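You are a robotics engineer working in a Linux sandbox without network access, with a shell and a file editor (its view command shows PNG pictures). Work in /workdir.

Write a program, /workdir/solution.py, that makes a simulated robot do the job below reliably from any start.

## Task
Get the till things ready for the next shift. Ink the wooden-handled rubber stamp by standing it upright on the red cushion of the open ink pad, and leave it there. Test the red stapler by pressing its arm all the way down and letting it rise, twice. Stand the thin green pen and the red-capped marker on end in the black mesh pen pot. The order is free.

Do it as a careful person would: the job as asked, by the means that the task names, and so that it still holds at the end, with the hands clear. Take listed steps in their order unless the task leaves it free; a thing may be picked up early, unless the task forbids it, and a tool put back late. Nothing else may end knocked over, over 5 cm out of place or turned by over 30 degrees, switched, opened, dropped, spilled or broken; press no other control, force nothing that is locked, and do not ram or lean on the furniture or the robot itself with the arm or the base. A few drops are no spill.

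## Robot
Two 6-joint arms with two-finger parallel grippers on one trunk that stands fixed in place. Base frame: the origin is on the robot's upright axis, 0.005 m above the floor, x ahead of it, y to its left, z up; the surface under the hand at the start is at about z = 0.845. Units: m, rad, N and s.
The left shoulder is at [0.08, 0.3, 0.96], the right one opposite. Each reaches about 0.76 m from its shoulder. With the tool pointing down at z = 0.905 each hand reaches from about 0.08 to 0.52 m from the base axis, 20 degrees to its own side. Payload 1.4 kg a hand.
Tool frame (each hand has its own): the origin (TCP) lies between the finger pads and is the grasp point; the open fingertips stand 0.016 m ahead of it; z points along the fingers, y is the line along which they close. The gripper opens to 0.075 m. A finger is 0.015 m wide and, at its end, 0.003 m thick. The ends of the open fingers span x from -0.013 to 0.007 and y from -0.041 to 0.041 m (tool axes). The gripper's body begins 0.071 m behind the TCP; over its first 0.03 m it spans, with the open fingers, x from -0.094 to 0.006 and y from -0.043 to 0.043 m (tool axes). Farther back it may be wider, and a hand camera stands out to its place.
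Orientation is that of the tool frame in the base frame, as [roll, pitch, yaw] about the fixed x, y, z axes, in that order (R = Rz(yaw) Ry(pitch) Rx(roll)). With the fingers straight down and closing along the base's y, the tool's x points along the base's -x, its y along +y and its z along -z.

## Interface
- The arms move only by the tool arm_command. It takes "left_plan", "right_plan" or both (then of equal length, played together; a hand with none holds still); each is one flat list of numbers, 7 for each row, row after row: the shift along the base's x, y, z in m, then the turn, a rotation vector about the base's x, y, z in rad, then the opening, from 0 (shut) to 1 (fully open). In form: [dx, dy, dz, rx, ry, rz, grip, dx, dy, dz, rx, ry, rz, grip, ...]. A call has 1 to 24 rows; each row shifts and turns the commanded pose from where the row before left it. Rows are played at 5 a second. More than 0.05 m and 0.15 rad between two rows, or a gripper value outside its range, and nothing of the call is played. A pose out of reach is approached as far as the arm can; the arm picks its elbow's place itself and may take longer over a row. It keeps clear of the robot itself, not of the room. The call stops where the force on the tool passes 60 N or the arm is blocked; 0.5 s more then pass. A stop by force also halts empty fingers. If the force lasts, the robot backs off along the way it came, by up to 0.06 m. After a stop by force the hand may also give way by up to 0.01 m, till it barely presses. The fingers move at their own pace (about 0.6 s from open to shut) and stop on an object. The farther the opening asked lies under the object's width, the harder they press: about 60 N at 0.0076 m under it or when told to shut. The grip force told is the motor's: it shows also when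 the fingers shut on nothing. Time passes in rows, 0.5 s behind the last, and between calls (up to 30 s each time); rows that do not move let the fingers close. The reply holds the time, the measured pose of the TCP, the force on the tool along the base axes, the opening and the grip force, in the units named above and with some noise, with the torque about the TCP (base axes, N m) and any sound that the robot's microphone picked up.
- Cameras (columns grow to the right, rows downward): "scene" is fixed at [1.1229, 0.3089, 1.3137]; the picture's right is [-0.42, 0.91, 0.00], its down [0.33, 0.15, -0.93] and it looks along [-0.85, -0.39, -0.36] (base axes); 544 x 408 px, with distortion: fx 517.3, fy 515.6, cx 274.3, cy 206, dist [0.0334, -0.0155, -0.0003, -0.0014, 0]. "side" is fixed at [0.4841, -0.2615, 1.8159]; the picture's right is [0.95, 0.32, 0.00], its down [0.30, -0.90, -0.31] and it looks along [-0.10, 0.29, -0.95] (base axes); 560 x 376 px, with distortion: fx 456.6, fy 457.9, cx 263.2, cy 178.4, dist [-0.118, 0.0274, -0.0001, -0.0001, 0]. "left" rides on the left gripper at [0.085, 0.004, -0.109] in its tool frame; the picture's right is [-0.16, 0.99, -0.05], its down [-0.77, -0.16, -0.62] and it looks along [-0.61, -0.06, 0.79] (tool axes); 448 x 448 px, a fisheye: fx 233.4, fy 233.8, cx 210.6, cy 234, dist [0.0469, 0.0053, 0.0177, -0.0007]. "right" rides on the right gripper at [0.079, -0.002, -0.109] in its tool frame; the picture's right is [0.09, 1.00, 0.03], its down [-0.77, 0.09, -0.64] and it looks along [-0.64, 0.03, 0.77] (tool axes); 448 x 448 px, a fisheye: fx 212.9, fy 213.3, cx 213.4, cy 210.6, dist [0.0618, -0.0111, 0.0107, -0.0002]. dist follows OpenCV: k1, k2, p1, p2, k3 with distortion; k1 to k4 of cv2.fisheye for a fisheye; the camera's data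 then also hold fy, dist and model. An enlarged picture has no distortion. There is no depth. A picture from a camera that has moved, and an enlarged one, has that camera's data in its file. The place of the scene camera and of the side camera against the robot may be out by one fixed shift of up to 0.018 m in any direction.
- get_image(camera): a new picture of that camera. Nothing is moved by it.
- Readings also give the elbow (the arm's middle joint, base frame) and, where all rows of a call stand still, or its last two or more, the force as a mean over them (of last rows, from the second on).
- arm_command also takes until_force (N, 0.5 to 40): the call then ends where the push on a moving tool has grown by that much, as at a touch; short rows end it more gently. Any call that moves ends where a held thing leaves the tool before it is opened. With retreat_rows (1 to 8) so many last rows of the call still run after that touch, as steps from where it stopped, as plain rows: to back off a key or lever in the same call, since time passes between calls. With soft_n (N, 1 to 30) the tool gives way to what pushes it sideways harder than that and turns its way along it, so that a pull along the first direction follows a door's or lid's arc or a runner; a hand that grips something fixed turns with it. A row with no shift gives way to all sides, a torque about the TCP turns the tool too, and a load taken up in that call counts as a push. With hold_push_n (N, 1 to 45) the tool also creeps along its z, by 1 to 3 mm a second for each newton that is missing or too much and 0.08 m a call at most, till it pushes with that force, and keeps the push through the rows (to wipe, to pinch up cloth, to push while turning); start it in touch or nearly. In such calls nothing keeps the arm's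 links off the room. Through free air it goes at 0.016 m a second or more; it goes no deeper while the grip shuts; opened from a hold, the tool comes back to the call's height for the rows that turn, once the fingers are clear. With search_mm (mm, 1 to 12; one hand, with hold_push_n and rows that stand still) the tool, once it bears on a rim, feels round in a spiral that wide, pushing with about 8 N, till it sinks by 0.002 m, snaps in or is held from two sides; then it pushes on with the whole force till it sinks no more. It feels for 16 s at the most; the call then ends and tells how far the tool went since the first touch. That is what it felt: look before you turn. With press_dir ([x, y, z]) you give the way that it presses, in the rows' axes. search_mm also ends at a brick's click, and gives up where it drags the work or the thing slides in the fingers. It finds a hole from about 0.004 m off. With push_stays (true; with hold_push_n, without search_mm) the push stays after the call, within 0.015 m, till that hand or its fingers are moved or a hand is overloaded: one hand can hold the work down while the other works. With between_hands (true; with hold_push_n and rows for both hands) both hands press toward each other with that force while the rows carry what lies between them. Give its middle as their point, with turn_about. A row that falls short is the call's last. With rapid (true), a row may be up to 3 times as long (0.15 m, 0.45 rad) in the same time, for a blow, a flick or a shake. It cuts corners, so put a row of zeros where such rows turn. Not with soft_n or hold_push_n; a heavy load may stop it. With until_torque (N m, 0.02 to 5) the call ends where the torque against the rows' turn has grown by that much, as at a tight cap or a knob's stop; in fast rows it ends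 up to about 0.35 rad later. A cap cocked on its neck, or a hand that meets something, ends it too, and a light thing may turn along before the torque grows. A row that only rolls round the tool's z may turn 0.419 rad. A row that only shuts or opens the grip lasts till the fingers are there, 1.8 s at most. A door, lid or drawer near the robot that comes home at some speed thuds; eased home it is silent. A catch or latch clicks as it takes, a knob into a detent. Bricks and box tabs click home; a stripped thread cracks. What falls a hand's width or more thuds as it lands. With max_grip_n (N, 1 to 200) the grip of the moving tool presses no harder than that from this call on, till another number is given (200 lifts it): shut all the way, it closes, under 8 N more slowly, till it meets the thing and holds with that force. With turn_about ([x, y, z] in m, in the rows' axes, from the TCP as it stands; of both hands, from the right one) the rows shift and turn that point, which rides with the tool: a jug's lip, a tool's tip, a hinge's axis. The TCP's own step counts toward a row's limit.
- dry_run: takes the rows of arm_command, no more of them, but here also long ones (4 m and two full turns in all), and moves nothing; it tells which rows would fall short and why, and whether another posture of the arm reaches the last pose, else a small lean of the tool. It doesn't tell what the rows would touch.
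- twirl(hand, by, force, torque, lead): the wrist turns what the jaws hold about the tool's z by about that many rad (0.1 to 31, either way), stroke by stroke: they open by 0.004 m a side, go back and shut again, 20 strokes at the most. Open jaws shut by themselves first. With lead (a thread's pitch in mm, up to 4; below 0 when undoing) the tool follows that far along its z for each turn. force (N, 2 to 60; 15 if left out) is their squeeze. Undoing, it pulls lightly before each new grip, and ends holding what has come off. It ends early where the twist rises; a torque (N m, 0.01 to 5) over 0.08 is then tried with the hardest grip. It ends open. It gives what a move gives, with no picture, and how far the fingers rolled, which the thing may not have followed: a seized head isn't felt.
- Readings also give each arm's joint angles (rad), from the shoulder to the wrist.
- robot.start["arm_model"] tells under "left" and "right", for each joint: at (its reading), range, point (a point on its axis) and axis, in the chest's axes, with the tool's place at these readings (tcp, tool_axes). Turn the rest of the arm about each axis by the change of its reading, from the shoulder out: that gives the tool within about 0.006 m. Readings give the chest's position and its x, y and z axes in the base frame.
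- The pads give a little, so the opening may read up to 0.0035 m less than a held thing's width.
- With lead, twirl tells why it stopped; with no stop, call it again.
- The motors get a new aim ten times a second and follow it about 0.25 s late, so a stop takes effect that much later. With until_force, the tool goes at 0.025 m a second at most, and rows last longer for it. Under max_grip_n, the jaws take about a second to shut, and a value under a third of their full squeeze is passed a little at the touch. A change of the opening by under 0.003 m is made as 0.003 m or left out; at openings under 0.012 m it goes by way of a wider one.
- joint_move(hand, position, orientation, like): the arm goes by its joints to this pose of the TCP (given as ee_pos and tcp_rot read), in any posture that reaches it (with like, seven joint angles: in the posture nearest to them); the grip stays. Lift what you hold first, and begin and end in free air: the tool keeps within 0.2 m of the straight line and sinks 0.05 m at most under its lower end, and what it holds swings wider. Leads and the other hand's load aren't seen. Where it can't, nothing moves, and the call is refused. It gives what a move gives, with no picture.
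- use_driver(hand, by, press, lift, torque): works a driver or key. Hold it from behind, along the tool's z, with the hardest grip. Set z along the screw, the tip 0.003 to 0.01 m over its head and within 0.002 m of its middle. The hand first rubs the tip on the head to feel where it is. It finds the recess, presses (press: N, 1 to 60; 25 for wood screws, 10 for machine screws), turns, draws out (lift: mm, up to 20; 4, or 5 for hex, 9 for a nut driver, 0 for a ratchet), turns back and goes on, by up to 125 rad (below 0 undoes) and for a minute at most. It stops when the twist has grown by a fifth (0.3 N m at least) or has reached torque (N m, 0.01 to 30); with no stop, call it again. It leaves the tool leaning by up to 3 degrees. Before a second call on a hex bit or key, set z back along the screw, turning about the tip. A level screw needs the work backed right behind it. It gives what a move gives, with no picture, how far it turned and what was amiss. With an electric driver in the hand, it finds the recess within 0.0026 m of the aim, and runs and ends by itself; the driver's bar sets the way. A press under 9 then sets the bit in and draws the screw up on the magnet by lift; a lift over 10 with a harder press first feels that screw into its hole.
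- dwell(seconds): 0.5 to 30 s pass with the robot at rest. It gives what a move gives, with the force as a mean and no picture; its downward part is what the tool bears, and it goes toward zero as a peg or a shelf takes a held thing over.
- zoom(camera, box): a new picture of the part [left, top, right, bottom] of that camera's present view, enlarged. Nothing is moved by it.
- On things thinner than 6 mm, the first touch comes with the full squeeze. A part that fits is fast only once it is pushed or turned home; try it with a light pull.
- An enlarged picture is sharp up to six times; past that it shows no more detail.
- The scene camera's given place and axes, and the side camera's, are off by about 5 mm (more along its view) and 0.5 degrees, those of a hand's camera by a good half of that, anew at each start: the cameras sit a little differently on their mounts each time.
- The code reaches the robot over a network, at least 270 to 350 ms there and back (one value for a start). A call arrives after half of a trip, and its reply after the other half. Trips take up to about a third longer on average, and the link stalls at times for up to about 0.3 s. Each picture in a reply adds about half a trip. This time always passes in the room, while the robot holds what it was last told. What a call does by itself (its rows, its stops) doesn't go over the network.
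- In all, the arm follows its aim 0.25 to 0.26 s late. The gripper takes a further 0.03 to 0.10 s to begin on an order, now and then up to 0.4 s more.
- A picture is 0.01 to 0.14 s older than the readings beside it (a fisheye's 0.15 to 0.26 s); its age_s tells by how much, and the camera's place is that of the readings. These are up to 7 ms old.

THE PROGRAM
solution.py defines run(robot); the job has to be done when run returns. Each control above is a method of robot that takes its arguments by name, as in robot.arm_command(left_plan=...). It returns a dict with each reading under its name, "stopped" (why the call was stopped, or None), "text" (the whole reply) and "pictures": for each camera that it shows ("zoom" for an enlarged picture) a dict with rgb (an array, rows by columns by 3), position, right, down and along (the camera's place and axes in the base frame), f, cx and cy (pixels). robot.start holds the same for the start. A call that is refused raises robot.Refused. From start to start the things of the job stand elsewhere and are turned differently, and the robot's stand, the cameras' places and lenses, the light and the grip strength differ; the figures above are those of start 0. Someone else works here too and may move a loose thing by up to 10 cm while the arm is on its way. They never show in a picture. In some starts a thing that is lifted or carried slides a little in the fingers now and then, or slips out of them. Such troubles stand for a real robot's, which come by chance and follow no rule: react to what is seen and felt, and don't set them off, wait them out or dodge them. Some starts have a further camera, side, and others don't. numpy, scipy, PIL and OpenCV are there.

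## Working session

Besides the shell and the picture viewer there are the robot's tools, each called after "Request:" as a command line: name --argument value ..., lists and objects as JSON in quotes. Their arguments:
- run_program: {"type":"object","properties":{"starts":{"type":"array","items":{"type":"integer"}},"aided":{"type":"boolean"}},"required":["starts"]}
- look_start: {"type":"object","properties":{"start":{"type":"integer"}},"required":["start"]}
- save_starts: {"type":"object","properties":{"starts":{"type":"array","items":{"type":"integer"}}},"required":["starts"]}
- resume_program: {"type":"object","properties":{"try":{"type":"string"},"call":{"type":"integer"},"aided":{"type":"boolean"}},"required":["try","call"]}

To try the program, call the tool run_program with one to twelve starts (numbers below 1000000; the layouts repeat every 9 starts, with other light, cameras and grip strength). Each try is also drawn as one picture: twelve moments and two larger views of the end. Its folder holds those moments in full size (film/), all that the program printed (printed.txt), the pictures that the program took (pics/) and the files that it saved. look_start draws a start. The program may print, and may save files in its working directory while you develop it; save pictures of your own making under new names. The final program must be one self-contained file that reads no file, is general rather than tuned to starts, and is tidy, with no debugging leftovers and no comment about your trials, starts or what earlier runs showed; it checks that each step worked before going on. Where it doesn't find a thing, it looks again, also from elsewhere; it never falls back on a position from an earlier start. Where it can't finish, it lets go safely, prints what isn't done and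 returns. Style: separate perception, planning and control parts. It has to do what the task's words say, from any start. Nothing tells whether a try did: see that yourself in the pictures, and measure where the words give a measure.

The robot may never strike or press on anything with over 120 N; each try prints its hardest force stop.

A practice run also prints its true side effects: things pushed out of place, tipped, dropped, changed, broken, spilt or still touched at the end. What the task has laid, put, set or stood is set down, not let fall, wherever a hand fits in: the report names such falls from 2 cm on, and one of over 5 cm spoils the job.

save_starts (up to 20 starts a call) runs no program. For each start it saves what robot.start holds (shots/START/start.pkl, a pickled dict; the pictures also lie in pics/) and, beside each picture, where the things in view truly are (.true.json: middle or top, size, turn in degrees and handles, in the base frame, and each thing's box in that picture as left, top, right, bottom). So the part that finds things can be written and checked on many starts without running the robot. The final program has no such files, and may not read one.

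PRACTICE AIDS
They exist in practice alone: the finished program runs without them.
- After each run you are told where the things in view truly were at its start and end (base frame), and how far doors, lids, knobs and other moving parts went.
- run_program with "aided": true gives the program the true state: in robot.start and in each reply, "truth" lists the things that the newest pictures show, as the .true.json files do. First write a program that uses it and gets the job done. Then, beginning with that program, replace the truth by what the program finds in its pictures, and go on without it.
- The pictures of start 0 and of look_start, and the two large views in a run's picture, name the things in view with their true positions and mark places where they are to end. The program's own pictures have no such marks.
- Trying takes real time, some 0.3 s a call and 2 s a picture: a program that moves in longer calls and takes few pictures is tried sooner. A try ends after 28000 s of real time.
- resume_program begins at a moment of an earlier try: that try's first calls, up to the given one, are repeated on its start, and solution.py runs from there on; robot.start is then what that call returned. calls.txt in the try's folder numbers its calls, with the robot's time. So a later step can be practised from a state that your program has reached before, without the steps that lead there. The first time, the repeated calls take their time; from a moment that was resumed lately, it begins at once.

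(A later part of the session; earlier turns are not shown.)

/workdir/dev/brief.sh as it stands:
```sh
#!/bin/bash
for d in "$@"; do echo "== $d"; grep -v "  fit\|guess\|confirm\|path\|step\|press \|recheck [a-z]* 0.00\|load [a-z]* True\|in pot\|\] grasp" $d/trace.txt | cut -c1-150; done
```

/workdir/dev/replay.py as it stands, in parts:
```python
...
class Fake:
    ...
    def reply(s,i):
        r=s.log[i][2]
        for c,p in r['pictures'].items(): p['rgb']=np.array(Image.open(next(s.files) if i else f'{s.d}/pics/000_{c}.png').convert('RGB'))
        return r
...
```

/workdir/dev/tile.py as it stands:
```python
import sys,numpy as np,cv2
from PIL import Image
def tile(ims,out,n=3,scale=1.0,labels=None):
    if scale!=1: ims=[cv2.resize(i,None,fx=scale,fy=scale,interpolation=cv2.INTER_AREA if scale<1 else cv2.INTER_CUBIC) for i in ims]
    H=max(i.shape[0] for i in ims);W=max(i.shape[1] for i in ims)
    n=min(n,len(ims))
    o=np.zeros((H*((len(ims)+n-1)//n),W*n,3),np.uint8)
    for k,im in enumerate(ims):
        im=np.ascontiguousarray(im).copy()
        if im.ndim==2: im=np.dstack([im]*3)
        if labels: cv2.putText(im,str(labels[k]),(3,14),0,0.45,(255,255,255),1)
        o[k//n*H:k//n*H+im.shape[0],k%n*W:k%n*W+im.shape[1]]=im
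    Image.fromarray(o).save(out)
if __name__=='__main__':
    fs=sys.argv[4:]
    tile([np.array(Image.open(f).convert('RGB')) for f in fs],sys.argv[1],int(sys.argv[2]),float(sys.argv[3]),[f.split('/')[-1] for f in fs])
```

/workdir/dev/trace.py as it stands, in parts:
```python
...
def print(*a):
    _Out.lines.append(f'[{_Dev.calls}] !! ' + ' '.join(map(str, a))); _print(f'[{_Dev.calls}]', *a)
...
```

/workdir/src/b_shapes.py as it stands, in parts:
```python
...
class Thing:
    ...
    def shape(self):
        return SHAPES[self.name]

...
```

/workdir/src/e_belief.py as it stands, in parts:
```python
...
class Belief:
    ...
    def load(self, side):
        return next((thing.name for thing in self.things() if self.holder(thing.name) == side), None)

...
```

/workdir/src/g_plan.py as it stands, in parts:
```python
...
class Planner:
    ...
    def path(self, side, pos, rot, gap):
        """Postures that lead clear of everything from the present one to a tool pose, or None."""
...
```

```bash
cd /workdir && grep  "press \|stapler touched" runs/012_start7/trace.txt runs/012_start5/trace.txt -h | cut -c1-130; bash dev/brief.sh runs/012_start5 runs/012_start7
```

```text
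[31 t61] stapler touched -0.0046
[32 t63] press 5.0 [-2.8  1.5 -2.4] [ 0.633  0.878 -0.183] [-7.3  4.3 -0.1]
[33 t64] press 10.0 [-2.7  3.1 -3.5] [ 0.785  0.675 -0.044] [-4.8  2.1  6.8]
[34 t65] press 15.0 [-2.8  3.4 -7. ] [ 0.753  0.844 -0.045] [ 1.1 -1.  13.4]
[35 t66] press 20.0 [ -3.8   2.9 -10.8] [ 0.746  1.191 -0.151] [ 1.3 -2.  16.9]
[36 t68] press 25.0 [ -7.    2.8 -17. ] [ 1.042  1.769 -0.364] [ 0.5 -0.3 20.4]
[37 t69] press 30.0 [ -7.6   3.5 -24.8] [ 1.211  2.092 -0.324] [ 0.7  0.3 25.4]
[38 t70] press 35.0 [ -8.2   3.5 -31.1] [ 1.123  1.957 -0.459] [ 1.  -1.1 32.1]
[39 t72] press 40.0 [ -8.9   3.6 -32.1] [ 0.956  1.927 -0.435] [-3.3  2.9 37.7]
[40 t73] press 45.0 [ -8.8   4.3 -33.3] [ 1.123  1.957 -0.459] [ 5.  -4.4 47. ]
[53 t91] stapler touched -0.0039
[54 t92] press 5.0 [-0.5  0.3 -1.2] [0.559 0.346 0.076] [-8.   4.7  2.5]
[55 t94] press 10.0 [-0.1  0.8 -2.6] [ 0.691  0.547 -0.004] [ 3.6 -2.5 11.7]
[56 t95] press 15.0 [-0.8  0.4 -6.8] [0.765 1.03  0.143] [-1.8  0.3 14.4]
[57 t96] press 20.0 [ -2.4   0.4 -12.2] [0.953 1.242 0.074] [-3.2  2.1 16.9]
[58 t98] press 25.0 [ -4.3   1.2 -18.4] [ 1.066  1.554 -0.123] [ 0.1 -0.7 23.8]
[59 t99] press 30.0 [ -6.    0.4 -27.7] [ 1.413  2.143 -0.325] [-4.   2.9 27. ]
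[60 t101] press 35.0 [ -6.1   1.5 -30.3] [ 1.133  1.8   -0.16 ] [ 4.2 -2.6 36.4]
[61 t102] press 40.0 [ -6.1   2.4 -31.4] [ 1.155  1.688 -0.159] [ 1.4 -2.6 42.9]
[62 t103] press 45.0 [ -6.7   1.7 -32.3] [ 1.268  1.707 -0.365] [ 4.5 -1.9 48.2]
[31 t69] stapler touched -0.0025
[32 t70] press 5.0 [-0.3 -0.1 -0.5] [0.149 0.06  0.02 ] [ 2.4 -1.4  8. ]
[33 t72] press 10.0 [-0.4 -0.1 -1.8] [0.218 0.217 0.02 ] [-0.8  0.4 11.5]
[34 t73] press 15.0 [-1.   0.2 -5.8] [ 0.53   0.643 -0.076] [ 3.2 -0.8 15.6]
[35 t74] press 20.0 [ -1.9   0.9 -10.7] [0.696 0.883 0.048] [ 1.2 -1.1 20.9]
[36 t75] press 25.0 [ -3.8   2.3 -15.5] [1.019 1.618 0.045] [ 1.5 -1.4 25.8]
[37 t76] press 30.0 [ -5.    2.7 -22.8] [1.376 2.149 0.061] [ 2.  -1.2 29.8]
[38 t78] press 35.0 [ -5.2   3.4 -26.2] [1.284 1.939 0.062] [ 2.9 -1.3 36.6]
[39 t79] press 40.0 [ -5.6   3.1 -27.4] [ 1.389  1.892 -0.035] [-0.3  1.3 40.9]
[40 t80] press 45.0 [ -5.6   3.2 -27.9] [ 1.24   1.833 -0.052] [ 1.6 -1.  46.3]
[55 t99] stapler touched -0.0027
[56 t100] press 5.0 [ 0.2  0.7 -0.8] [-0.068  0.154  0.035] [-2.2  1.   4.2]
[57 t101] press 10.0 [ 0.   0.8 -1.9] [-0.045  0.207  0.035] [-0.5  1.2  9.9]
[58 t103] press 15.0 [-0.9  0.8 -4.7] [0.271 0.632 0.115] [ 0.6 -0.3 14.3]
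[59 t104] press 20.0 [-1.5  1.2 -8.9] [0.466 0.798 0.134] [-0.4 -1.2 19. ]
[60 t105] press 25.0 [ -3.8   2.4 -14.9] [0.797 1.279 0.038] [ 1.6 -1.  24.3]
[61 t106] press 30.0 [ -4.4   3.6 -21.1] [1.194 1.919 0.169] [ 2.4 -1.6 29.5]
[62 t107] press 35.0 [ -5.4   3.4 -26.1] [1.127 1.76  0.055] [ 1.6 -1.  35.3]
[63 t109] press 40.0 [ -5.4   3.9 -27.1] [1.127 1.76  0.055] [-2.1  0.7 40.3]
[64 t110] press 45.0 [ -5.6   3.9 -28.1] [0.895 1.798 0.133] [-2.9  1.  45.6]
== runs/012_start5
[10 t43] plan stapler 0.01 left [-0.051 -0.     0.07 ] None
[31 t69] stapler touched -0.0025
[55 t99] stapler touched -0.0027
[80 t137] plan stamp 0.0 left [0.001 0.003 0.057] None
[95 t154] down at grasp stamp None
[102] !! Setback in standing the stamp on the ink pad: the stamp is out of sight
[111 t206] plan stamp 0.4443 left [-0.001  0.003  0.056] None
[129 t226] down at grasp stamp None
[133 t231] gripped stamp 0.0302
[155 t255] down at place stamp -0.0038
[170 t278] plan pen 1.6637 right [-0.042  0.     0.011] None
[192 t309] down at grasp pen 0.0034
[196 t313] gripped pen 0.011
[230 t358] down at place pen 0.0062
[248 t389] plan marker 2.7261 left [-0.047  0.     0.005] None
[272 t424] down at grasp marker -0.0031
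[276 t428] gripped marker 0.0163
[314 t478] down at place marker -0.0003
[335] !! All done.
[335] !! cpu 136 calls 335 robot time 515.9
== runs/012_start7
[10 t34] plan stapler 0.165 left [-0.049  0.003  0.07 ] None
[31 t61] stapler touched -0.0046
[53 t91] stapler touched -0.0039
[80 t132] plan stamp 1.1536 left [0.002 0.002 0.057] None
[96 t152] down at grasp stamp None
[100 t157] gripped stamp 0.0286
[125 t186] down at place stamp -0.0006
[140] !! Setback in standing the pen in the pot: no hand gets at the pen
[148] !! Setback in standing the pen in the pot: no hand gets at the pen
[156 t241] plan marker 2.3148 right [-0.036  0.     0.007] [ 0.495 -0.153  0.872]
[178 t268] down at grasp marker 0.0007
[182 t272] gripped marker 0.0155
[201 t294] down at place marker 0.0018
[214 t317] plan marker 0.7438 right [-0.044 -0.     0.006] None
[237 t348] down at grasp marker -0.0006
[241 t352] gripped marker 0.0157
[270 t394] down at place marker 0.0014
[288] !! Setback in standing the pen in the pot: no hand gets at the pen
[298] !! Setback in standing the pen in the pot: no hand gets at the pen
[308] !! Setback in standing the pen in the pot: no hand gets at the pen
[318] !! Setback in standing the pen in the pot: no hand gets at the pen
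[328] !! Not done: standing the pen in the pot.
[328] !! cpu 120 calls 328 robot time 512.2
```

View /workdir/runs/012_start7/film.png

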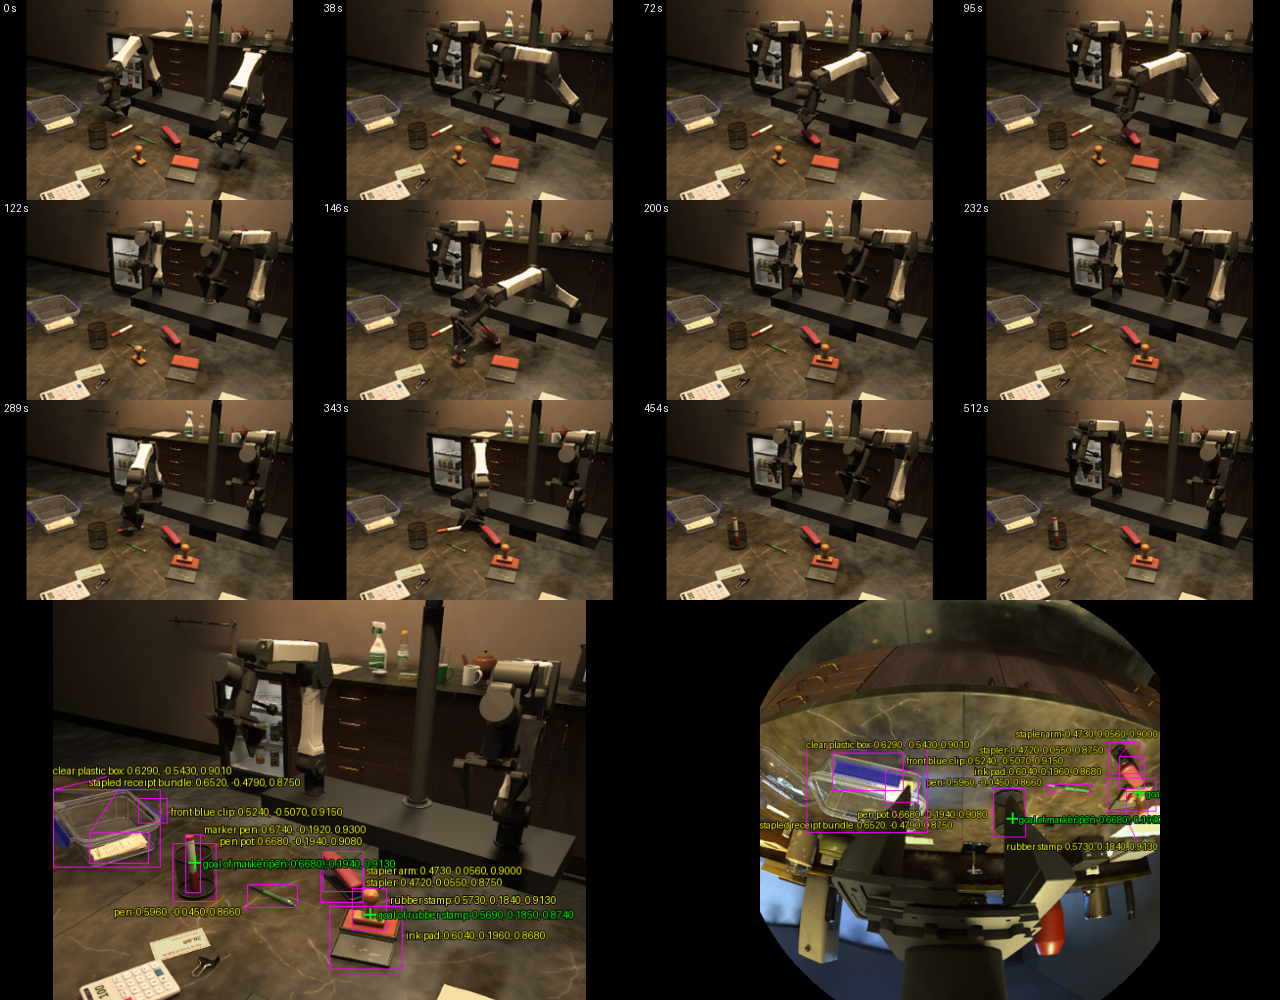

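```bash
cd /workdir && awk '/^\[88 /,/^\[102\]/' runs/012_start5/trace.txt | cut -c1-140 | head -70; python dev/replay.py runs/012_start5 96 102 stamp --own >/dev/null
```

```text
[88 t145] confirm stamp 0.1191 -0.053
[88 t145] recheck stamp 0.0012
    fit #90 le fingers s0.65 v1.00 z0.6 vote 0.15 size 1.000 
    fit #90 le pot s0.91 v1.00 z0.8 vote 0.41 size 1.017 err [-2.4  2.9  5. ] yaw 0.0
    fit #90 le stamp s0.64 v1.00 z0.5 vote 0.14 size 0.986 err [-0.1 -0.9  6.6] yaw 0.9
    fit #91 sc stamp s0.28 v0.82 z1.3 vote -0.18 size 0.985 err [-0.6  0.2  6.3] yaw 0.7
    fit #90 le stamp s0.65 v1.00 z0.3 vote 0.15 size 0.986 err [-0.2 -1.2  6.6] yaw 0.8
    fit #91 sc stamp s0.29 v0.83 z1.5 vote -0.17 size 0.985 err [-0.9  0.3  6.4] yaw 0.1
[92 t148] confirm stamp 0.1008 -0.0766
[92 t148] recheck stamp 0.0008
[93 t152] step 22.0848 14.0 13.3 [-0.872 -1.887  0.   ] [ 9.3 -5.3  2.1]
[94 t152] step 8.9329 5.0 6.2 [-0.402  0.013  0.   ] [ 5.5 -2.9  0.9]
[95 t154] step 2.782 5.0 3.5 [ 0.522 -0.154  0.   ] [ 7.7 -5.   1.5]
[95 t154] down at grasp stamp None
    fit #96 le fingers s0.63 v1.00 z0.2 vote 0.13 size 1.000 
    fit #96 le pen s0.61 v0.39 z0.4 vote 0.04 size 0.994 err [1.5 1.8 7. ] yaw -0.4
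    fit #96 le pot s0.84 v1.00 z0.8 vote 0.34 size 1.017 err [-2.6  3.   5.2] yaw -0.0
    fit #96 le stamp s0.61 v1.00 z0.5 vote 0.11 size 0.985 err [-0.9 -1.3  6.8] yaw 0.9
    fit #97 sc stamp s0.12 v0.63 z0.2 vote -0.24 size 0.985 err [-0.6 -1.3  6.7] yaw 0.8
    fit #96 le stamp s0.61 v1.00 z0.1 vote 0.11 size 0.985 err [-1.2 -1.4  6.8] yaw 1.0
    fit #97 sc stamp s0.11 v0.63 z0.3 vote -0.25 size 0.985 err [-0.9 -1.3  6.7] yaw 0.4
[98 t154] confirm stamp -0.0177 -0.2266
    fit #101 le fingers s0.63 v1.00 z0.1 vote 0.13 size 1.000 
    fit #101 le pen s0.62 v0.39 z0.2 vote 0.05 size 0.993 err [1.5 1.9 7.2] yaw -0.4
    fit #101 le pot s0.84 v1.00 z0.5 vote 0.34 size 1.017 err [-2.7  3.1  5.4] yaw -0.0
    fit #102 ri fingers s0.65 v1.00 z0.3 vote 0.15 size 1.000 
    fit #102 ri marker s0.95 v1.00 z0.6 vote 0.45 size 1.012 err [-2.4  4.3  7.4] yaw -0.4
    fit #102 ri pen s0.82 v1.00 z0.3 vote 0.32 size 0.993 err [1.4 1.8 7.2] yaw -0.4
    fit #102 ri pot s0.86 v0.79 z0.5 vote 0.29 size 1.017 err [-2.7  3.1  5.3] yaw 0.0
    fit #102 ri stapler s0.90 v0.40 z0.5 vote 0.16 size 0.932 err [ 3.7 -2.5  9. ] yaw -0.4
    fit #102 ri pad s0.80 v0.57 z0.8 vote 0.17 size 1.002 err [-0.5 -0.7  6.6] yaw -0.3
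    fit #99 si stamp s0.43 v1.00 z0.3 vote -0.07 size 0.984 err [ 127.9 -176.1    6.9] yaw 18.8
    fit #100 sc stamp s0.09 v1.00 z1.6 vote -0.41 size 0.984 err [  93.7 -183.8    6.7] yaw 19.2
    fit #101 le stamp s0.34 v0.55 z5.2 vote -0.12 size 0.985 err [ 48.9 -79.2   6.4] yaw 19.5
    fit #102 ri stamp s0.50 v1.00 z1.6 vote 0.00 size 0.984 err [ 104.2 -158.4    6.7] yaw 23.7
   guess stamp [ 0.677 -0.156  0.856] 105 vote -0.59
    fit #99 si stamp s0.63 v1.00 z0.3 vote 0.13 size 0.983 err [ 107.  -137.3    6.8] yaw -52.4
    fit #100 sc stamp s0.04 v1.00 z0.2 vote -0.46 size 0.983 err [ 107.  -137.4    6.9] yaw -52.4
    fit #101 le stamp s0.07 v0.39 z0.3 vote -0.17 size 0.983 err [ 106.9 -137.2    6.8] yaw -52.6
    fit #102 ri stamp s0.27 v1.00 z0.3 vote -0.23 size 0.982 err [ 107.1 -137.5    6.9] yaw -52.3
   guess stamp [ 0.65  -0.114  0.856] 35 vote -0.66
    fit #100 sc stamp s0.36 v1.00 z0.3 vote -0.14 size 0.984 err [-40.8 203.6   6.8] yaw -89.9
    fit #99 si stamp s0.37 v1.00 z0.7 vote -0.13 size 0.983 err [-32.7 207.4   6.8] yaw 87.2
   guess stamp [0.508 0.227 0.856] 0 vote -0.27
    fit #101 le stamp s0.73 v1.00 z0.5 vote 0.23 size 0.983 err [-1.5 -1.3  6.8] yaw 1.2
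    fit #100 sc stamp s0.15 v0.62 z0.2 vote -0.22 size 0.983 err [-1.6 -1.1  6.8] yaw 1.1
    fit #102 ri stamp s0.34 v0.70 z0.7 vote -0.11 size 0.983 err [-2.  -0.9  6.8] yaw 0.9
   guess stamp [0.543 0.017 0.856] 93 vote -0.11
    fit #102 ri stamp s0.49 v1.00 z0.5 vote -0.01 size 0.984 err [ 103.6 -158.1    6.9] yaw 32.5
    fit #99 si stamp s0.53 v1.00 z1.9 vote 0.03 size 0.984 err [ 130.2 -174.5    7.1] yaw 17.4
    fit #100 sc stamp s0.00 v1.00 z0.0 vote -0.50 size 0.984 err [ 130.1 -174.5    7.1] yaw 17.4
    fit #101 le stamp s0.10 v0.61 z0.2 vote -0.24 size 0.984 err [ 130.  -174.7    7.1] yaw 17.0
   guess stamp [ 0.646 -0.142  0.856] 117 vote -0.62
    fit #102 ri stamp s0.47 v0.68 z0.6 vote -0.02 size 0.983 err [-31.9 155.8   6.8] yaw 78.7
    fit #99 si stamp s0.37 v0.69 z0.6 vote -0.09 size 0.983 err [-34.8 160.1   6.8] yaw 77.5
    fit #100 sc stamp s0.38 v1.00 z2.7 vote -0.12 size 0.983 err [-40.4 202.2   6.9] yaw 88.2
   guess stamp [0.52  0.17  0.856] 163 vote -0.23
    fit #102 ri stamp s0.41 v0.69 z0.4 vote -0.06 size 0.983 err [3.  8.6 6.8] yaw -8.7
    fit #100 sc stamp s0.32 v0.57 z0.9 vote -0.10 size 0.984 err [ -9.4 -13.4   6.8] yaw -3.8
    fit #101 le stamp s0.73 v1.00 z0.7 vote 0.23 size 0.983 err [-1.5 -1.1  6.8] yaw -1.2
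   guess stamp [0.548 0.023 0.856] 82 vote 0.07
    fit #99 si stamp s0.47 v1.00 z0.5 vote -0.03 size 0.983 err [ 134.1 -164.9  -15.7] yaw -57.7
    fit #100 sc stamp s0.10 v1.00 z2.3 vote -0.40 size 0.984 err [  90.9 -179.3  -15.9] yaw -70.3
    fit #101 le stamp s0.19 v0.79 z4.3 vote -0.25 size 0.985 err [ 50.6 -98.5 -16.3] yaw -59.3
    fit #102 ri stamp s0.44 v0.92 z1.5 vote -0.05 size 0.984 err [  95.8 -161.1  -15.9] yaw -58.1
   guess stamp [ 0.695 -0.182  0.872] -154 vote -0.74
    fit #99 si stamp s0.51 v1.00 z0.3 vote 0.01 size 0.983 err [ 118.6 -154.3  -15.7] yaw -52.1
    fit #100 sc stamp s0.01 v1.00 z0.0 vote -0.49 size 0.983 err [ 118.5 -154.3  -15.7] yaw -52.1
    fit #101 le stamp s0.21 v0.52 z0.4 vote -0.15 size 0.983 err [ 118.8 -154.1  -15.7] yaw -52.6
    fit #102 ri stamp s0.33 v0.91 z0.3 vote -0.16 size 0.983 err [ 118.7 -154.5  -15.7] yaw -52.0
```

View /workdir/dev/v/r.png

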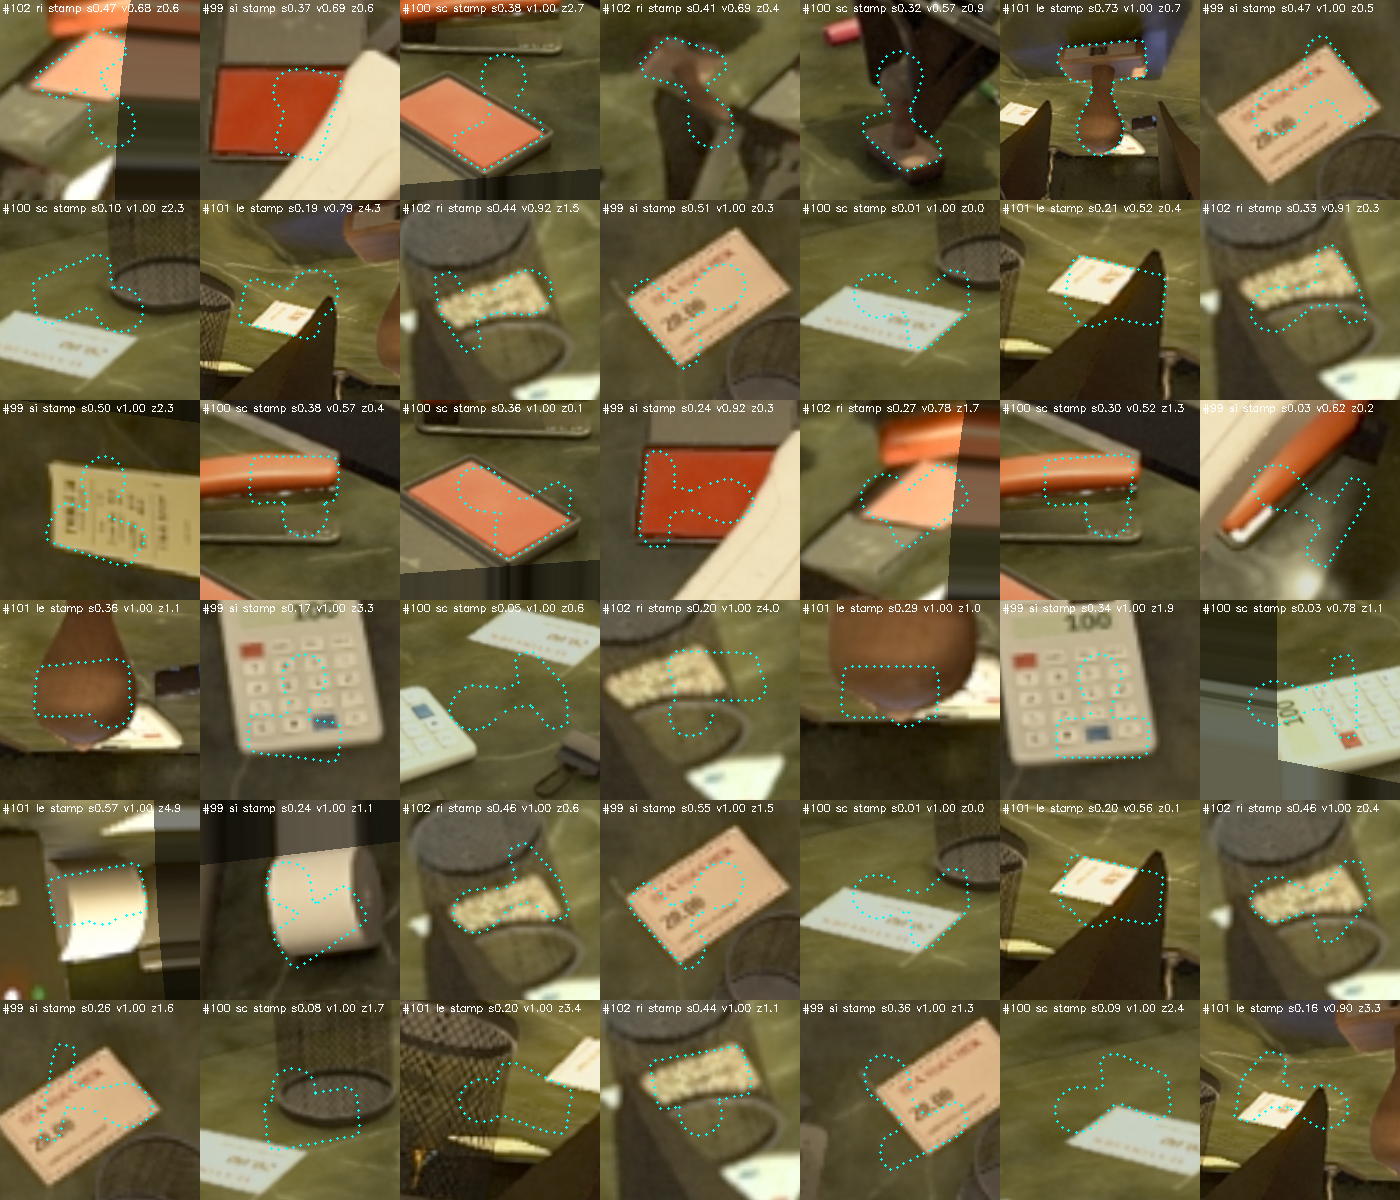

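```bash
cd /workdir && awk '/^\[196 /,/^\[335\]/' runs/012_start5/trace.txt | grep "step\|recheck\|down at\|load\|plan\|in pot\|path" | cut -c1-130; python - <<'E'
import pickle,numpy as np
L=pickle.load(open('runs/012_start5/log.pkl','rb')); last=None
for i,(n,kw,r) in enumerate(L):
    for t in r.get('truth') or []:
        if t['name']=='pen pot':
            c=np.r_[t['centre'],t['yaw']]
            if last is None or np.abs(c-last)[:3].max()>0.0008: print(i,n,c); last=c
E
```

```text
[201 t315] load pen True 0.011
[201 t315] path right 1.3303 0 4
[206 t329] recheck pot 0.0016
[209 t329] load pen True 0.011
[214 t338] step 115.4441 14.0 7.4424 [0.655 1.082 0.075] [5.1 2.9 0.4]
[215 t340] step 108.006 14.0 9.0397 [0.988 1.875 0.156] [4.3 2.2 0.6]
[216 t341] step 98.9699 14.0 8.7663 [ 1.947 -0.962 -0.513] [-5.7 -4.5 -0.6]
[217 t342] step 90.207 14.0 11.8087 [ 2.852 -0.647 -0.617] [-4.2 -1.4  1.4]
[218 t343] step 78.4018 14.0 14.3654 [ 1.036 -0.512 -0.273] [1.1 0.4 1.3]
[219 t345] step 64.0394 14.0 15.1585 [ 0.483 -0.141 -0.11 ] [-1.1  0.   1.4]
[220 t346] step 48.8835 14.0 13.9773 [ 0.893 -0.336 -0.217] [0.2 0.  2.1]
[221 t347] step 34.909 14.0 13.7659 [ 0.106 -0.332 -0.077] [-0.1  0.6  2.1]
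[222 t349] step 21.1456 14.0 13.6405 [ 0.655 -0.666 -0.233] [-1.2 -0.8  2.4]
[223 t350] step 7.5074 5.0 5.3877 [ 0.025 -0.922 -0.167] [0.3 0.2 1.5]
[224 t351] step 2.1207 5.0 5.0282 [ 0.204 -0.896 -0.194] [2.5 0.8 2.8]
[225 t352] step -2.9065 5.0 3.2816 [ 0.145 -0.832 -0.172] [ 0.3 -0.3  2.5]
[226 t353] step -6.1874 5.0 0.2168 [ 0.485 -0.967 -0.256] [-2.6 -2.9  3.1]
[227 t354] step push 1 [ 0.1  0.1 -0.1] [-1.7 -0.6  5.1]
[228 t355] step push 2 [-0.1  0.1 -0.4] [-3.2 -3.7  5.1]
[230 t358] down at place pen 0.0062
[233 t358] recheck pot 0.0034
[237 t365] path right 1.3725 0 4
[239 t372] path left 0.4451 0 2
   in pot pen [ 0.577 -0.189  0.917] [-0.485  0.296 -0.823] [0.371 0.352 0.638 0.892] err [-4.4 -2.   4.4] yaw 3.6
[246 t374] path left 0.4499 0 2
[247 t387] path right 0.4649 0 2
[248 t389] plan marker 2.7261 left [-0.047  0.     0.005] None
[248 t389] path left 1.985 0 2
[253 t401] recheck marker 0.0017
[254 t405] path left 0.1137 0 2
[258 t407] recheck marker 0.0004
[265 t414] recheck marker 0.0004
[266 t417] step 21.2086 14.0 18.4 [0.509 0.061 0.   ] [  2.1 -10.4   2.6]
[267 t418] step 3.123 5.0 0.0 [ 0.865 -1.78   0.   ] [ 3.  -8.3  2.2]
[268 t419] step push 1 [-1.  -0.6 -0.8] [ 2.6 -9.9  3.9]
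[269 t420] step push 2 [-0.7 -0.3 -1.3] [ 2.  -7.1  3.8]
[270 t421] step push 3 [-1.2 -0.3 -2.3] [-0.5 -2.3  5.2]
[272 t424] down at grasp marker -0.0031
[275 t424] recheck marker 0.0001
[280 t430] load marker True 0.0163
[280 t430] path left 1.1173 0 4
[285 t444] recheck pot 0.0012
[288 t444] load marker True 0.0163
[288 t444] path left 0.2655 0 4
[292 t451] recheck pot 0.0002
[295 t451] load marker True 0.0163
[297 t458] step 117.0147 14.0 30.5957 [ 0.647  1.017 -0.032] [ 6.3 -5.7  1. ]
[298 t460] step 86.8307 14.0 12.2339 [ 0.452  0.608 -0.013] [ 8.6 -8.1  2.6]
[299 t461] step 75.4667 14.0 10.9997 [-0.261  0.723 -0.085] [-0.6  1.2 -0.7]
[300 t462] step 64.6981 14.0 11.9406 [ 0.169  1.447 -0.111] [ 7.  -6.9  2.4]
[301 t463] step 52.9823 14.0 9.9079 [-0.119  0.687 -0.07 ] [ 3.4 -2.9  1.4]
[302 t464] step 43.2663 14.0 6.3089 [-0.18   1.093 -0.111] [ 2.8 -3.5  2.1]
[303 t466] step 37.1175 14.0 6.0631 [-0.449  1.599 -0.178] [-0.2  0.   1.5]
[304 t467] step 31.0876 14.0 16.6962 [-0.129  0.987 -0.097] [-5.4  3.6  1.1]
[305 t468] step 14.4591 10.4591 9.1225 [-0.195 -0.531  0.029] [ 5.5 -5.4  1.7]
[306 t469] step 5.4167 5.0 2.4121 [-0.515 -0.193 -0.028] [ 0.1 -0.2  2. ]
[307 t470] step 3.0432 5.0 0.8844 [-1.11   0.312 -0.123] [-1.7  1.4  1.5]
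[308 t471] step push 1 [ 0.5 -0.4 -1.5] [-8.5  6.2  2.5]
[310 t473] step 0.252 5.0 -0.3019 [-5.767  5.534 -0.981] [-4.9  3.9  1. ]
[311 t475] step push 1 [ 0.3 -0.4 -1. ] [-6.7  5.2  3.6]
[312 t476] step push 2 [ 0.5 -0.8 -1.9] [-5.2  4.   5.4]
[314 t478] down at place marker -0.0003
[317 t478] recheck pot 0.0004
[322 t488] path left 1.2559 0 2
[324 t493] path right 0.4504 0 2
   in pot marker [ 0.575 -0.16   0.922] [ 0.407 -0.145 -0.902] [0.307 0.152 0.765 0.711] err [-7.6 -4.   4.1] yaw -6.6
   in pot pen [ 0.588 -0.175  0.921] [-0.496  0.099 -0.863] [0.26  0.428 0.336 0.73 ] err [-4.4 -2.3  8.2] yaw 8.7
[333 t495] path left 0.4752 0 2
[334 t514] path right 0.4209 0 2
0 start [   0.577   -0.184    0.9   -102.   ]
230 arm_command [   0.577   -0.183    0.9   -102.   ]
234 arm_command [   0.577   -0.184    0.9   -102.   ]
308 arm_command [   0.577   -0.183    0.9   -102.   ]
309 arm_command [   0.577   -0.184    0.9   -102.   ]
318 arm_command [   0.578   -0.183    0.9   -102.   ]
319 arm_command [   0.581   -0.179    0.903 -102.   ]
320 arm_command [  0.587  -0.169   0.9   -85.   ]
```

View /workdir/runs/012_start5/film.png

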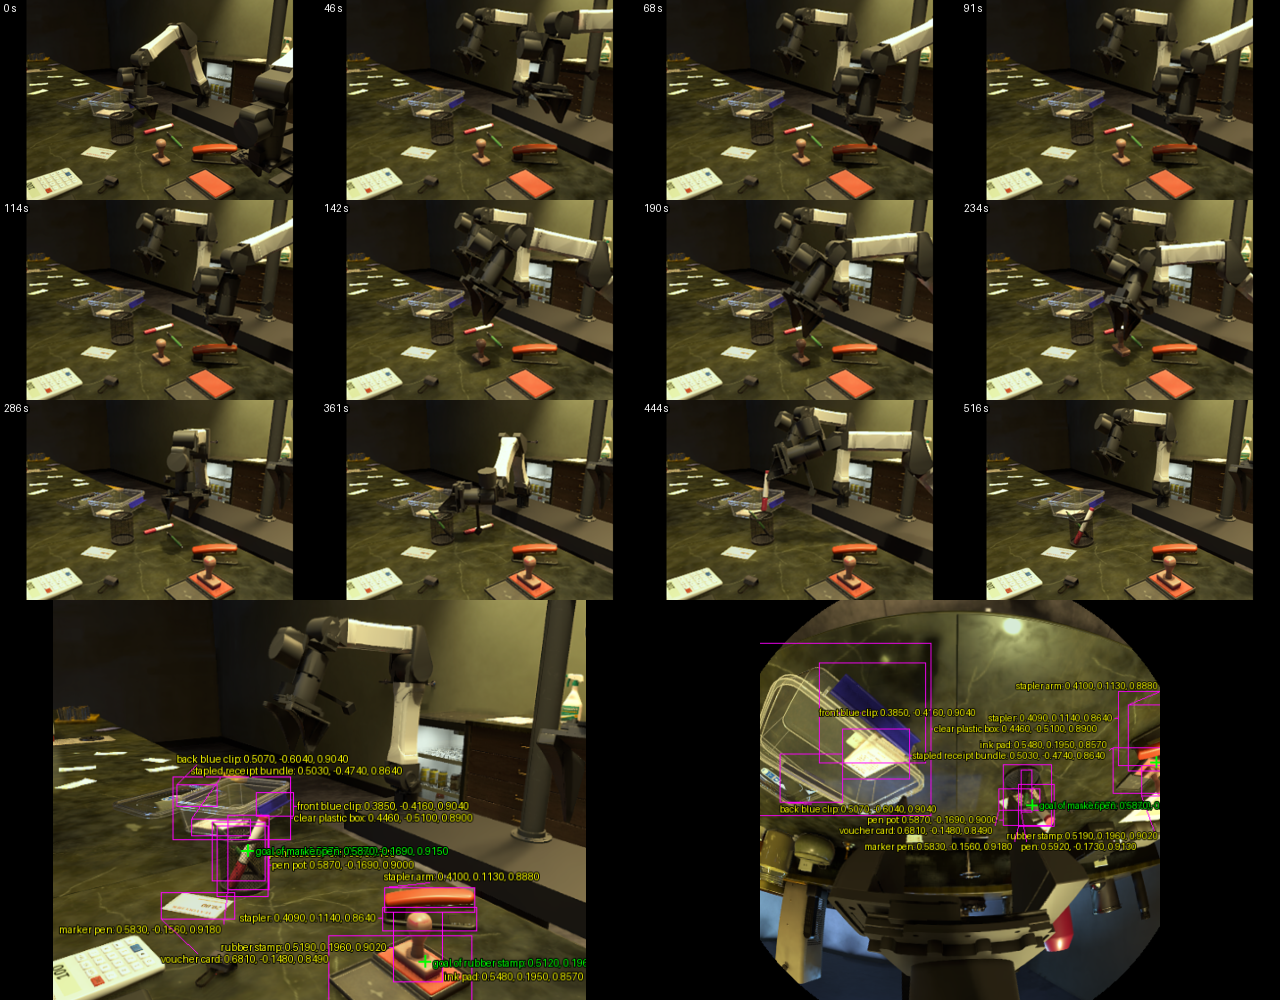

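```bash
cd /workdir && cat > dev/pics.py <<'E'
"""pics.py RUN first last [cols scale]: the pictures that the program took between two calls."""
import sys; sys.path.insert(0,'/workdir/dev')
from replay import *
import cv2
f=Fake(sys.argv[1]); a,b=int(sys.argv[2]),int(sys.argv[3]); ims=[]
for i in range(1,min(b+1,len(f.log))):
    r=f.reply(i)
    if i>=a:
        for c,p in r['pictures'].items():
            im=np.zeros((448,560,3),np.uint8); q=((p['rgb']/255.)**0.7*255).astype(np.uint8)[:448,:560]; im[:q.shape[0],:q.shape[1]]=q
            cv2.putText(im,f"#{i} {f.log[i][1].get('camera')}",(4,16),0,0.55,(255,255,0),1); ims.append(im)
tile(ims,'/workdir/dev/v/p.png',int(sys.argv[4]) if len(sys.argv)>4 else 3,float(sys.argv[5]) if len(sys.argv)>5 else 0.85)
E
python dev/pics.py runs/012_start5 315 317
```

```text
(no output)
```

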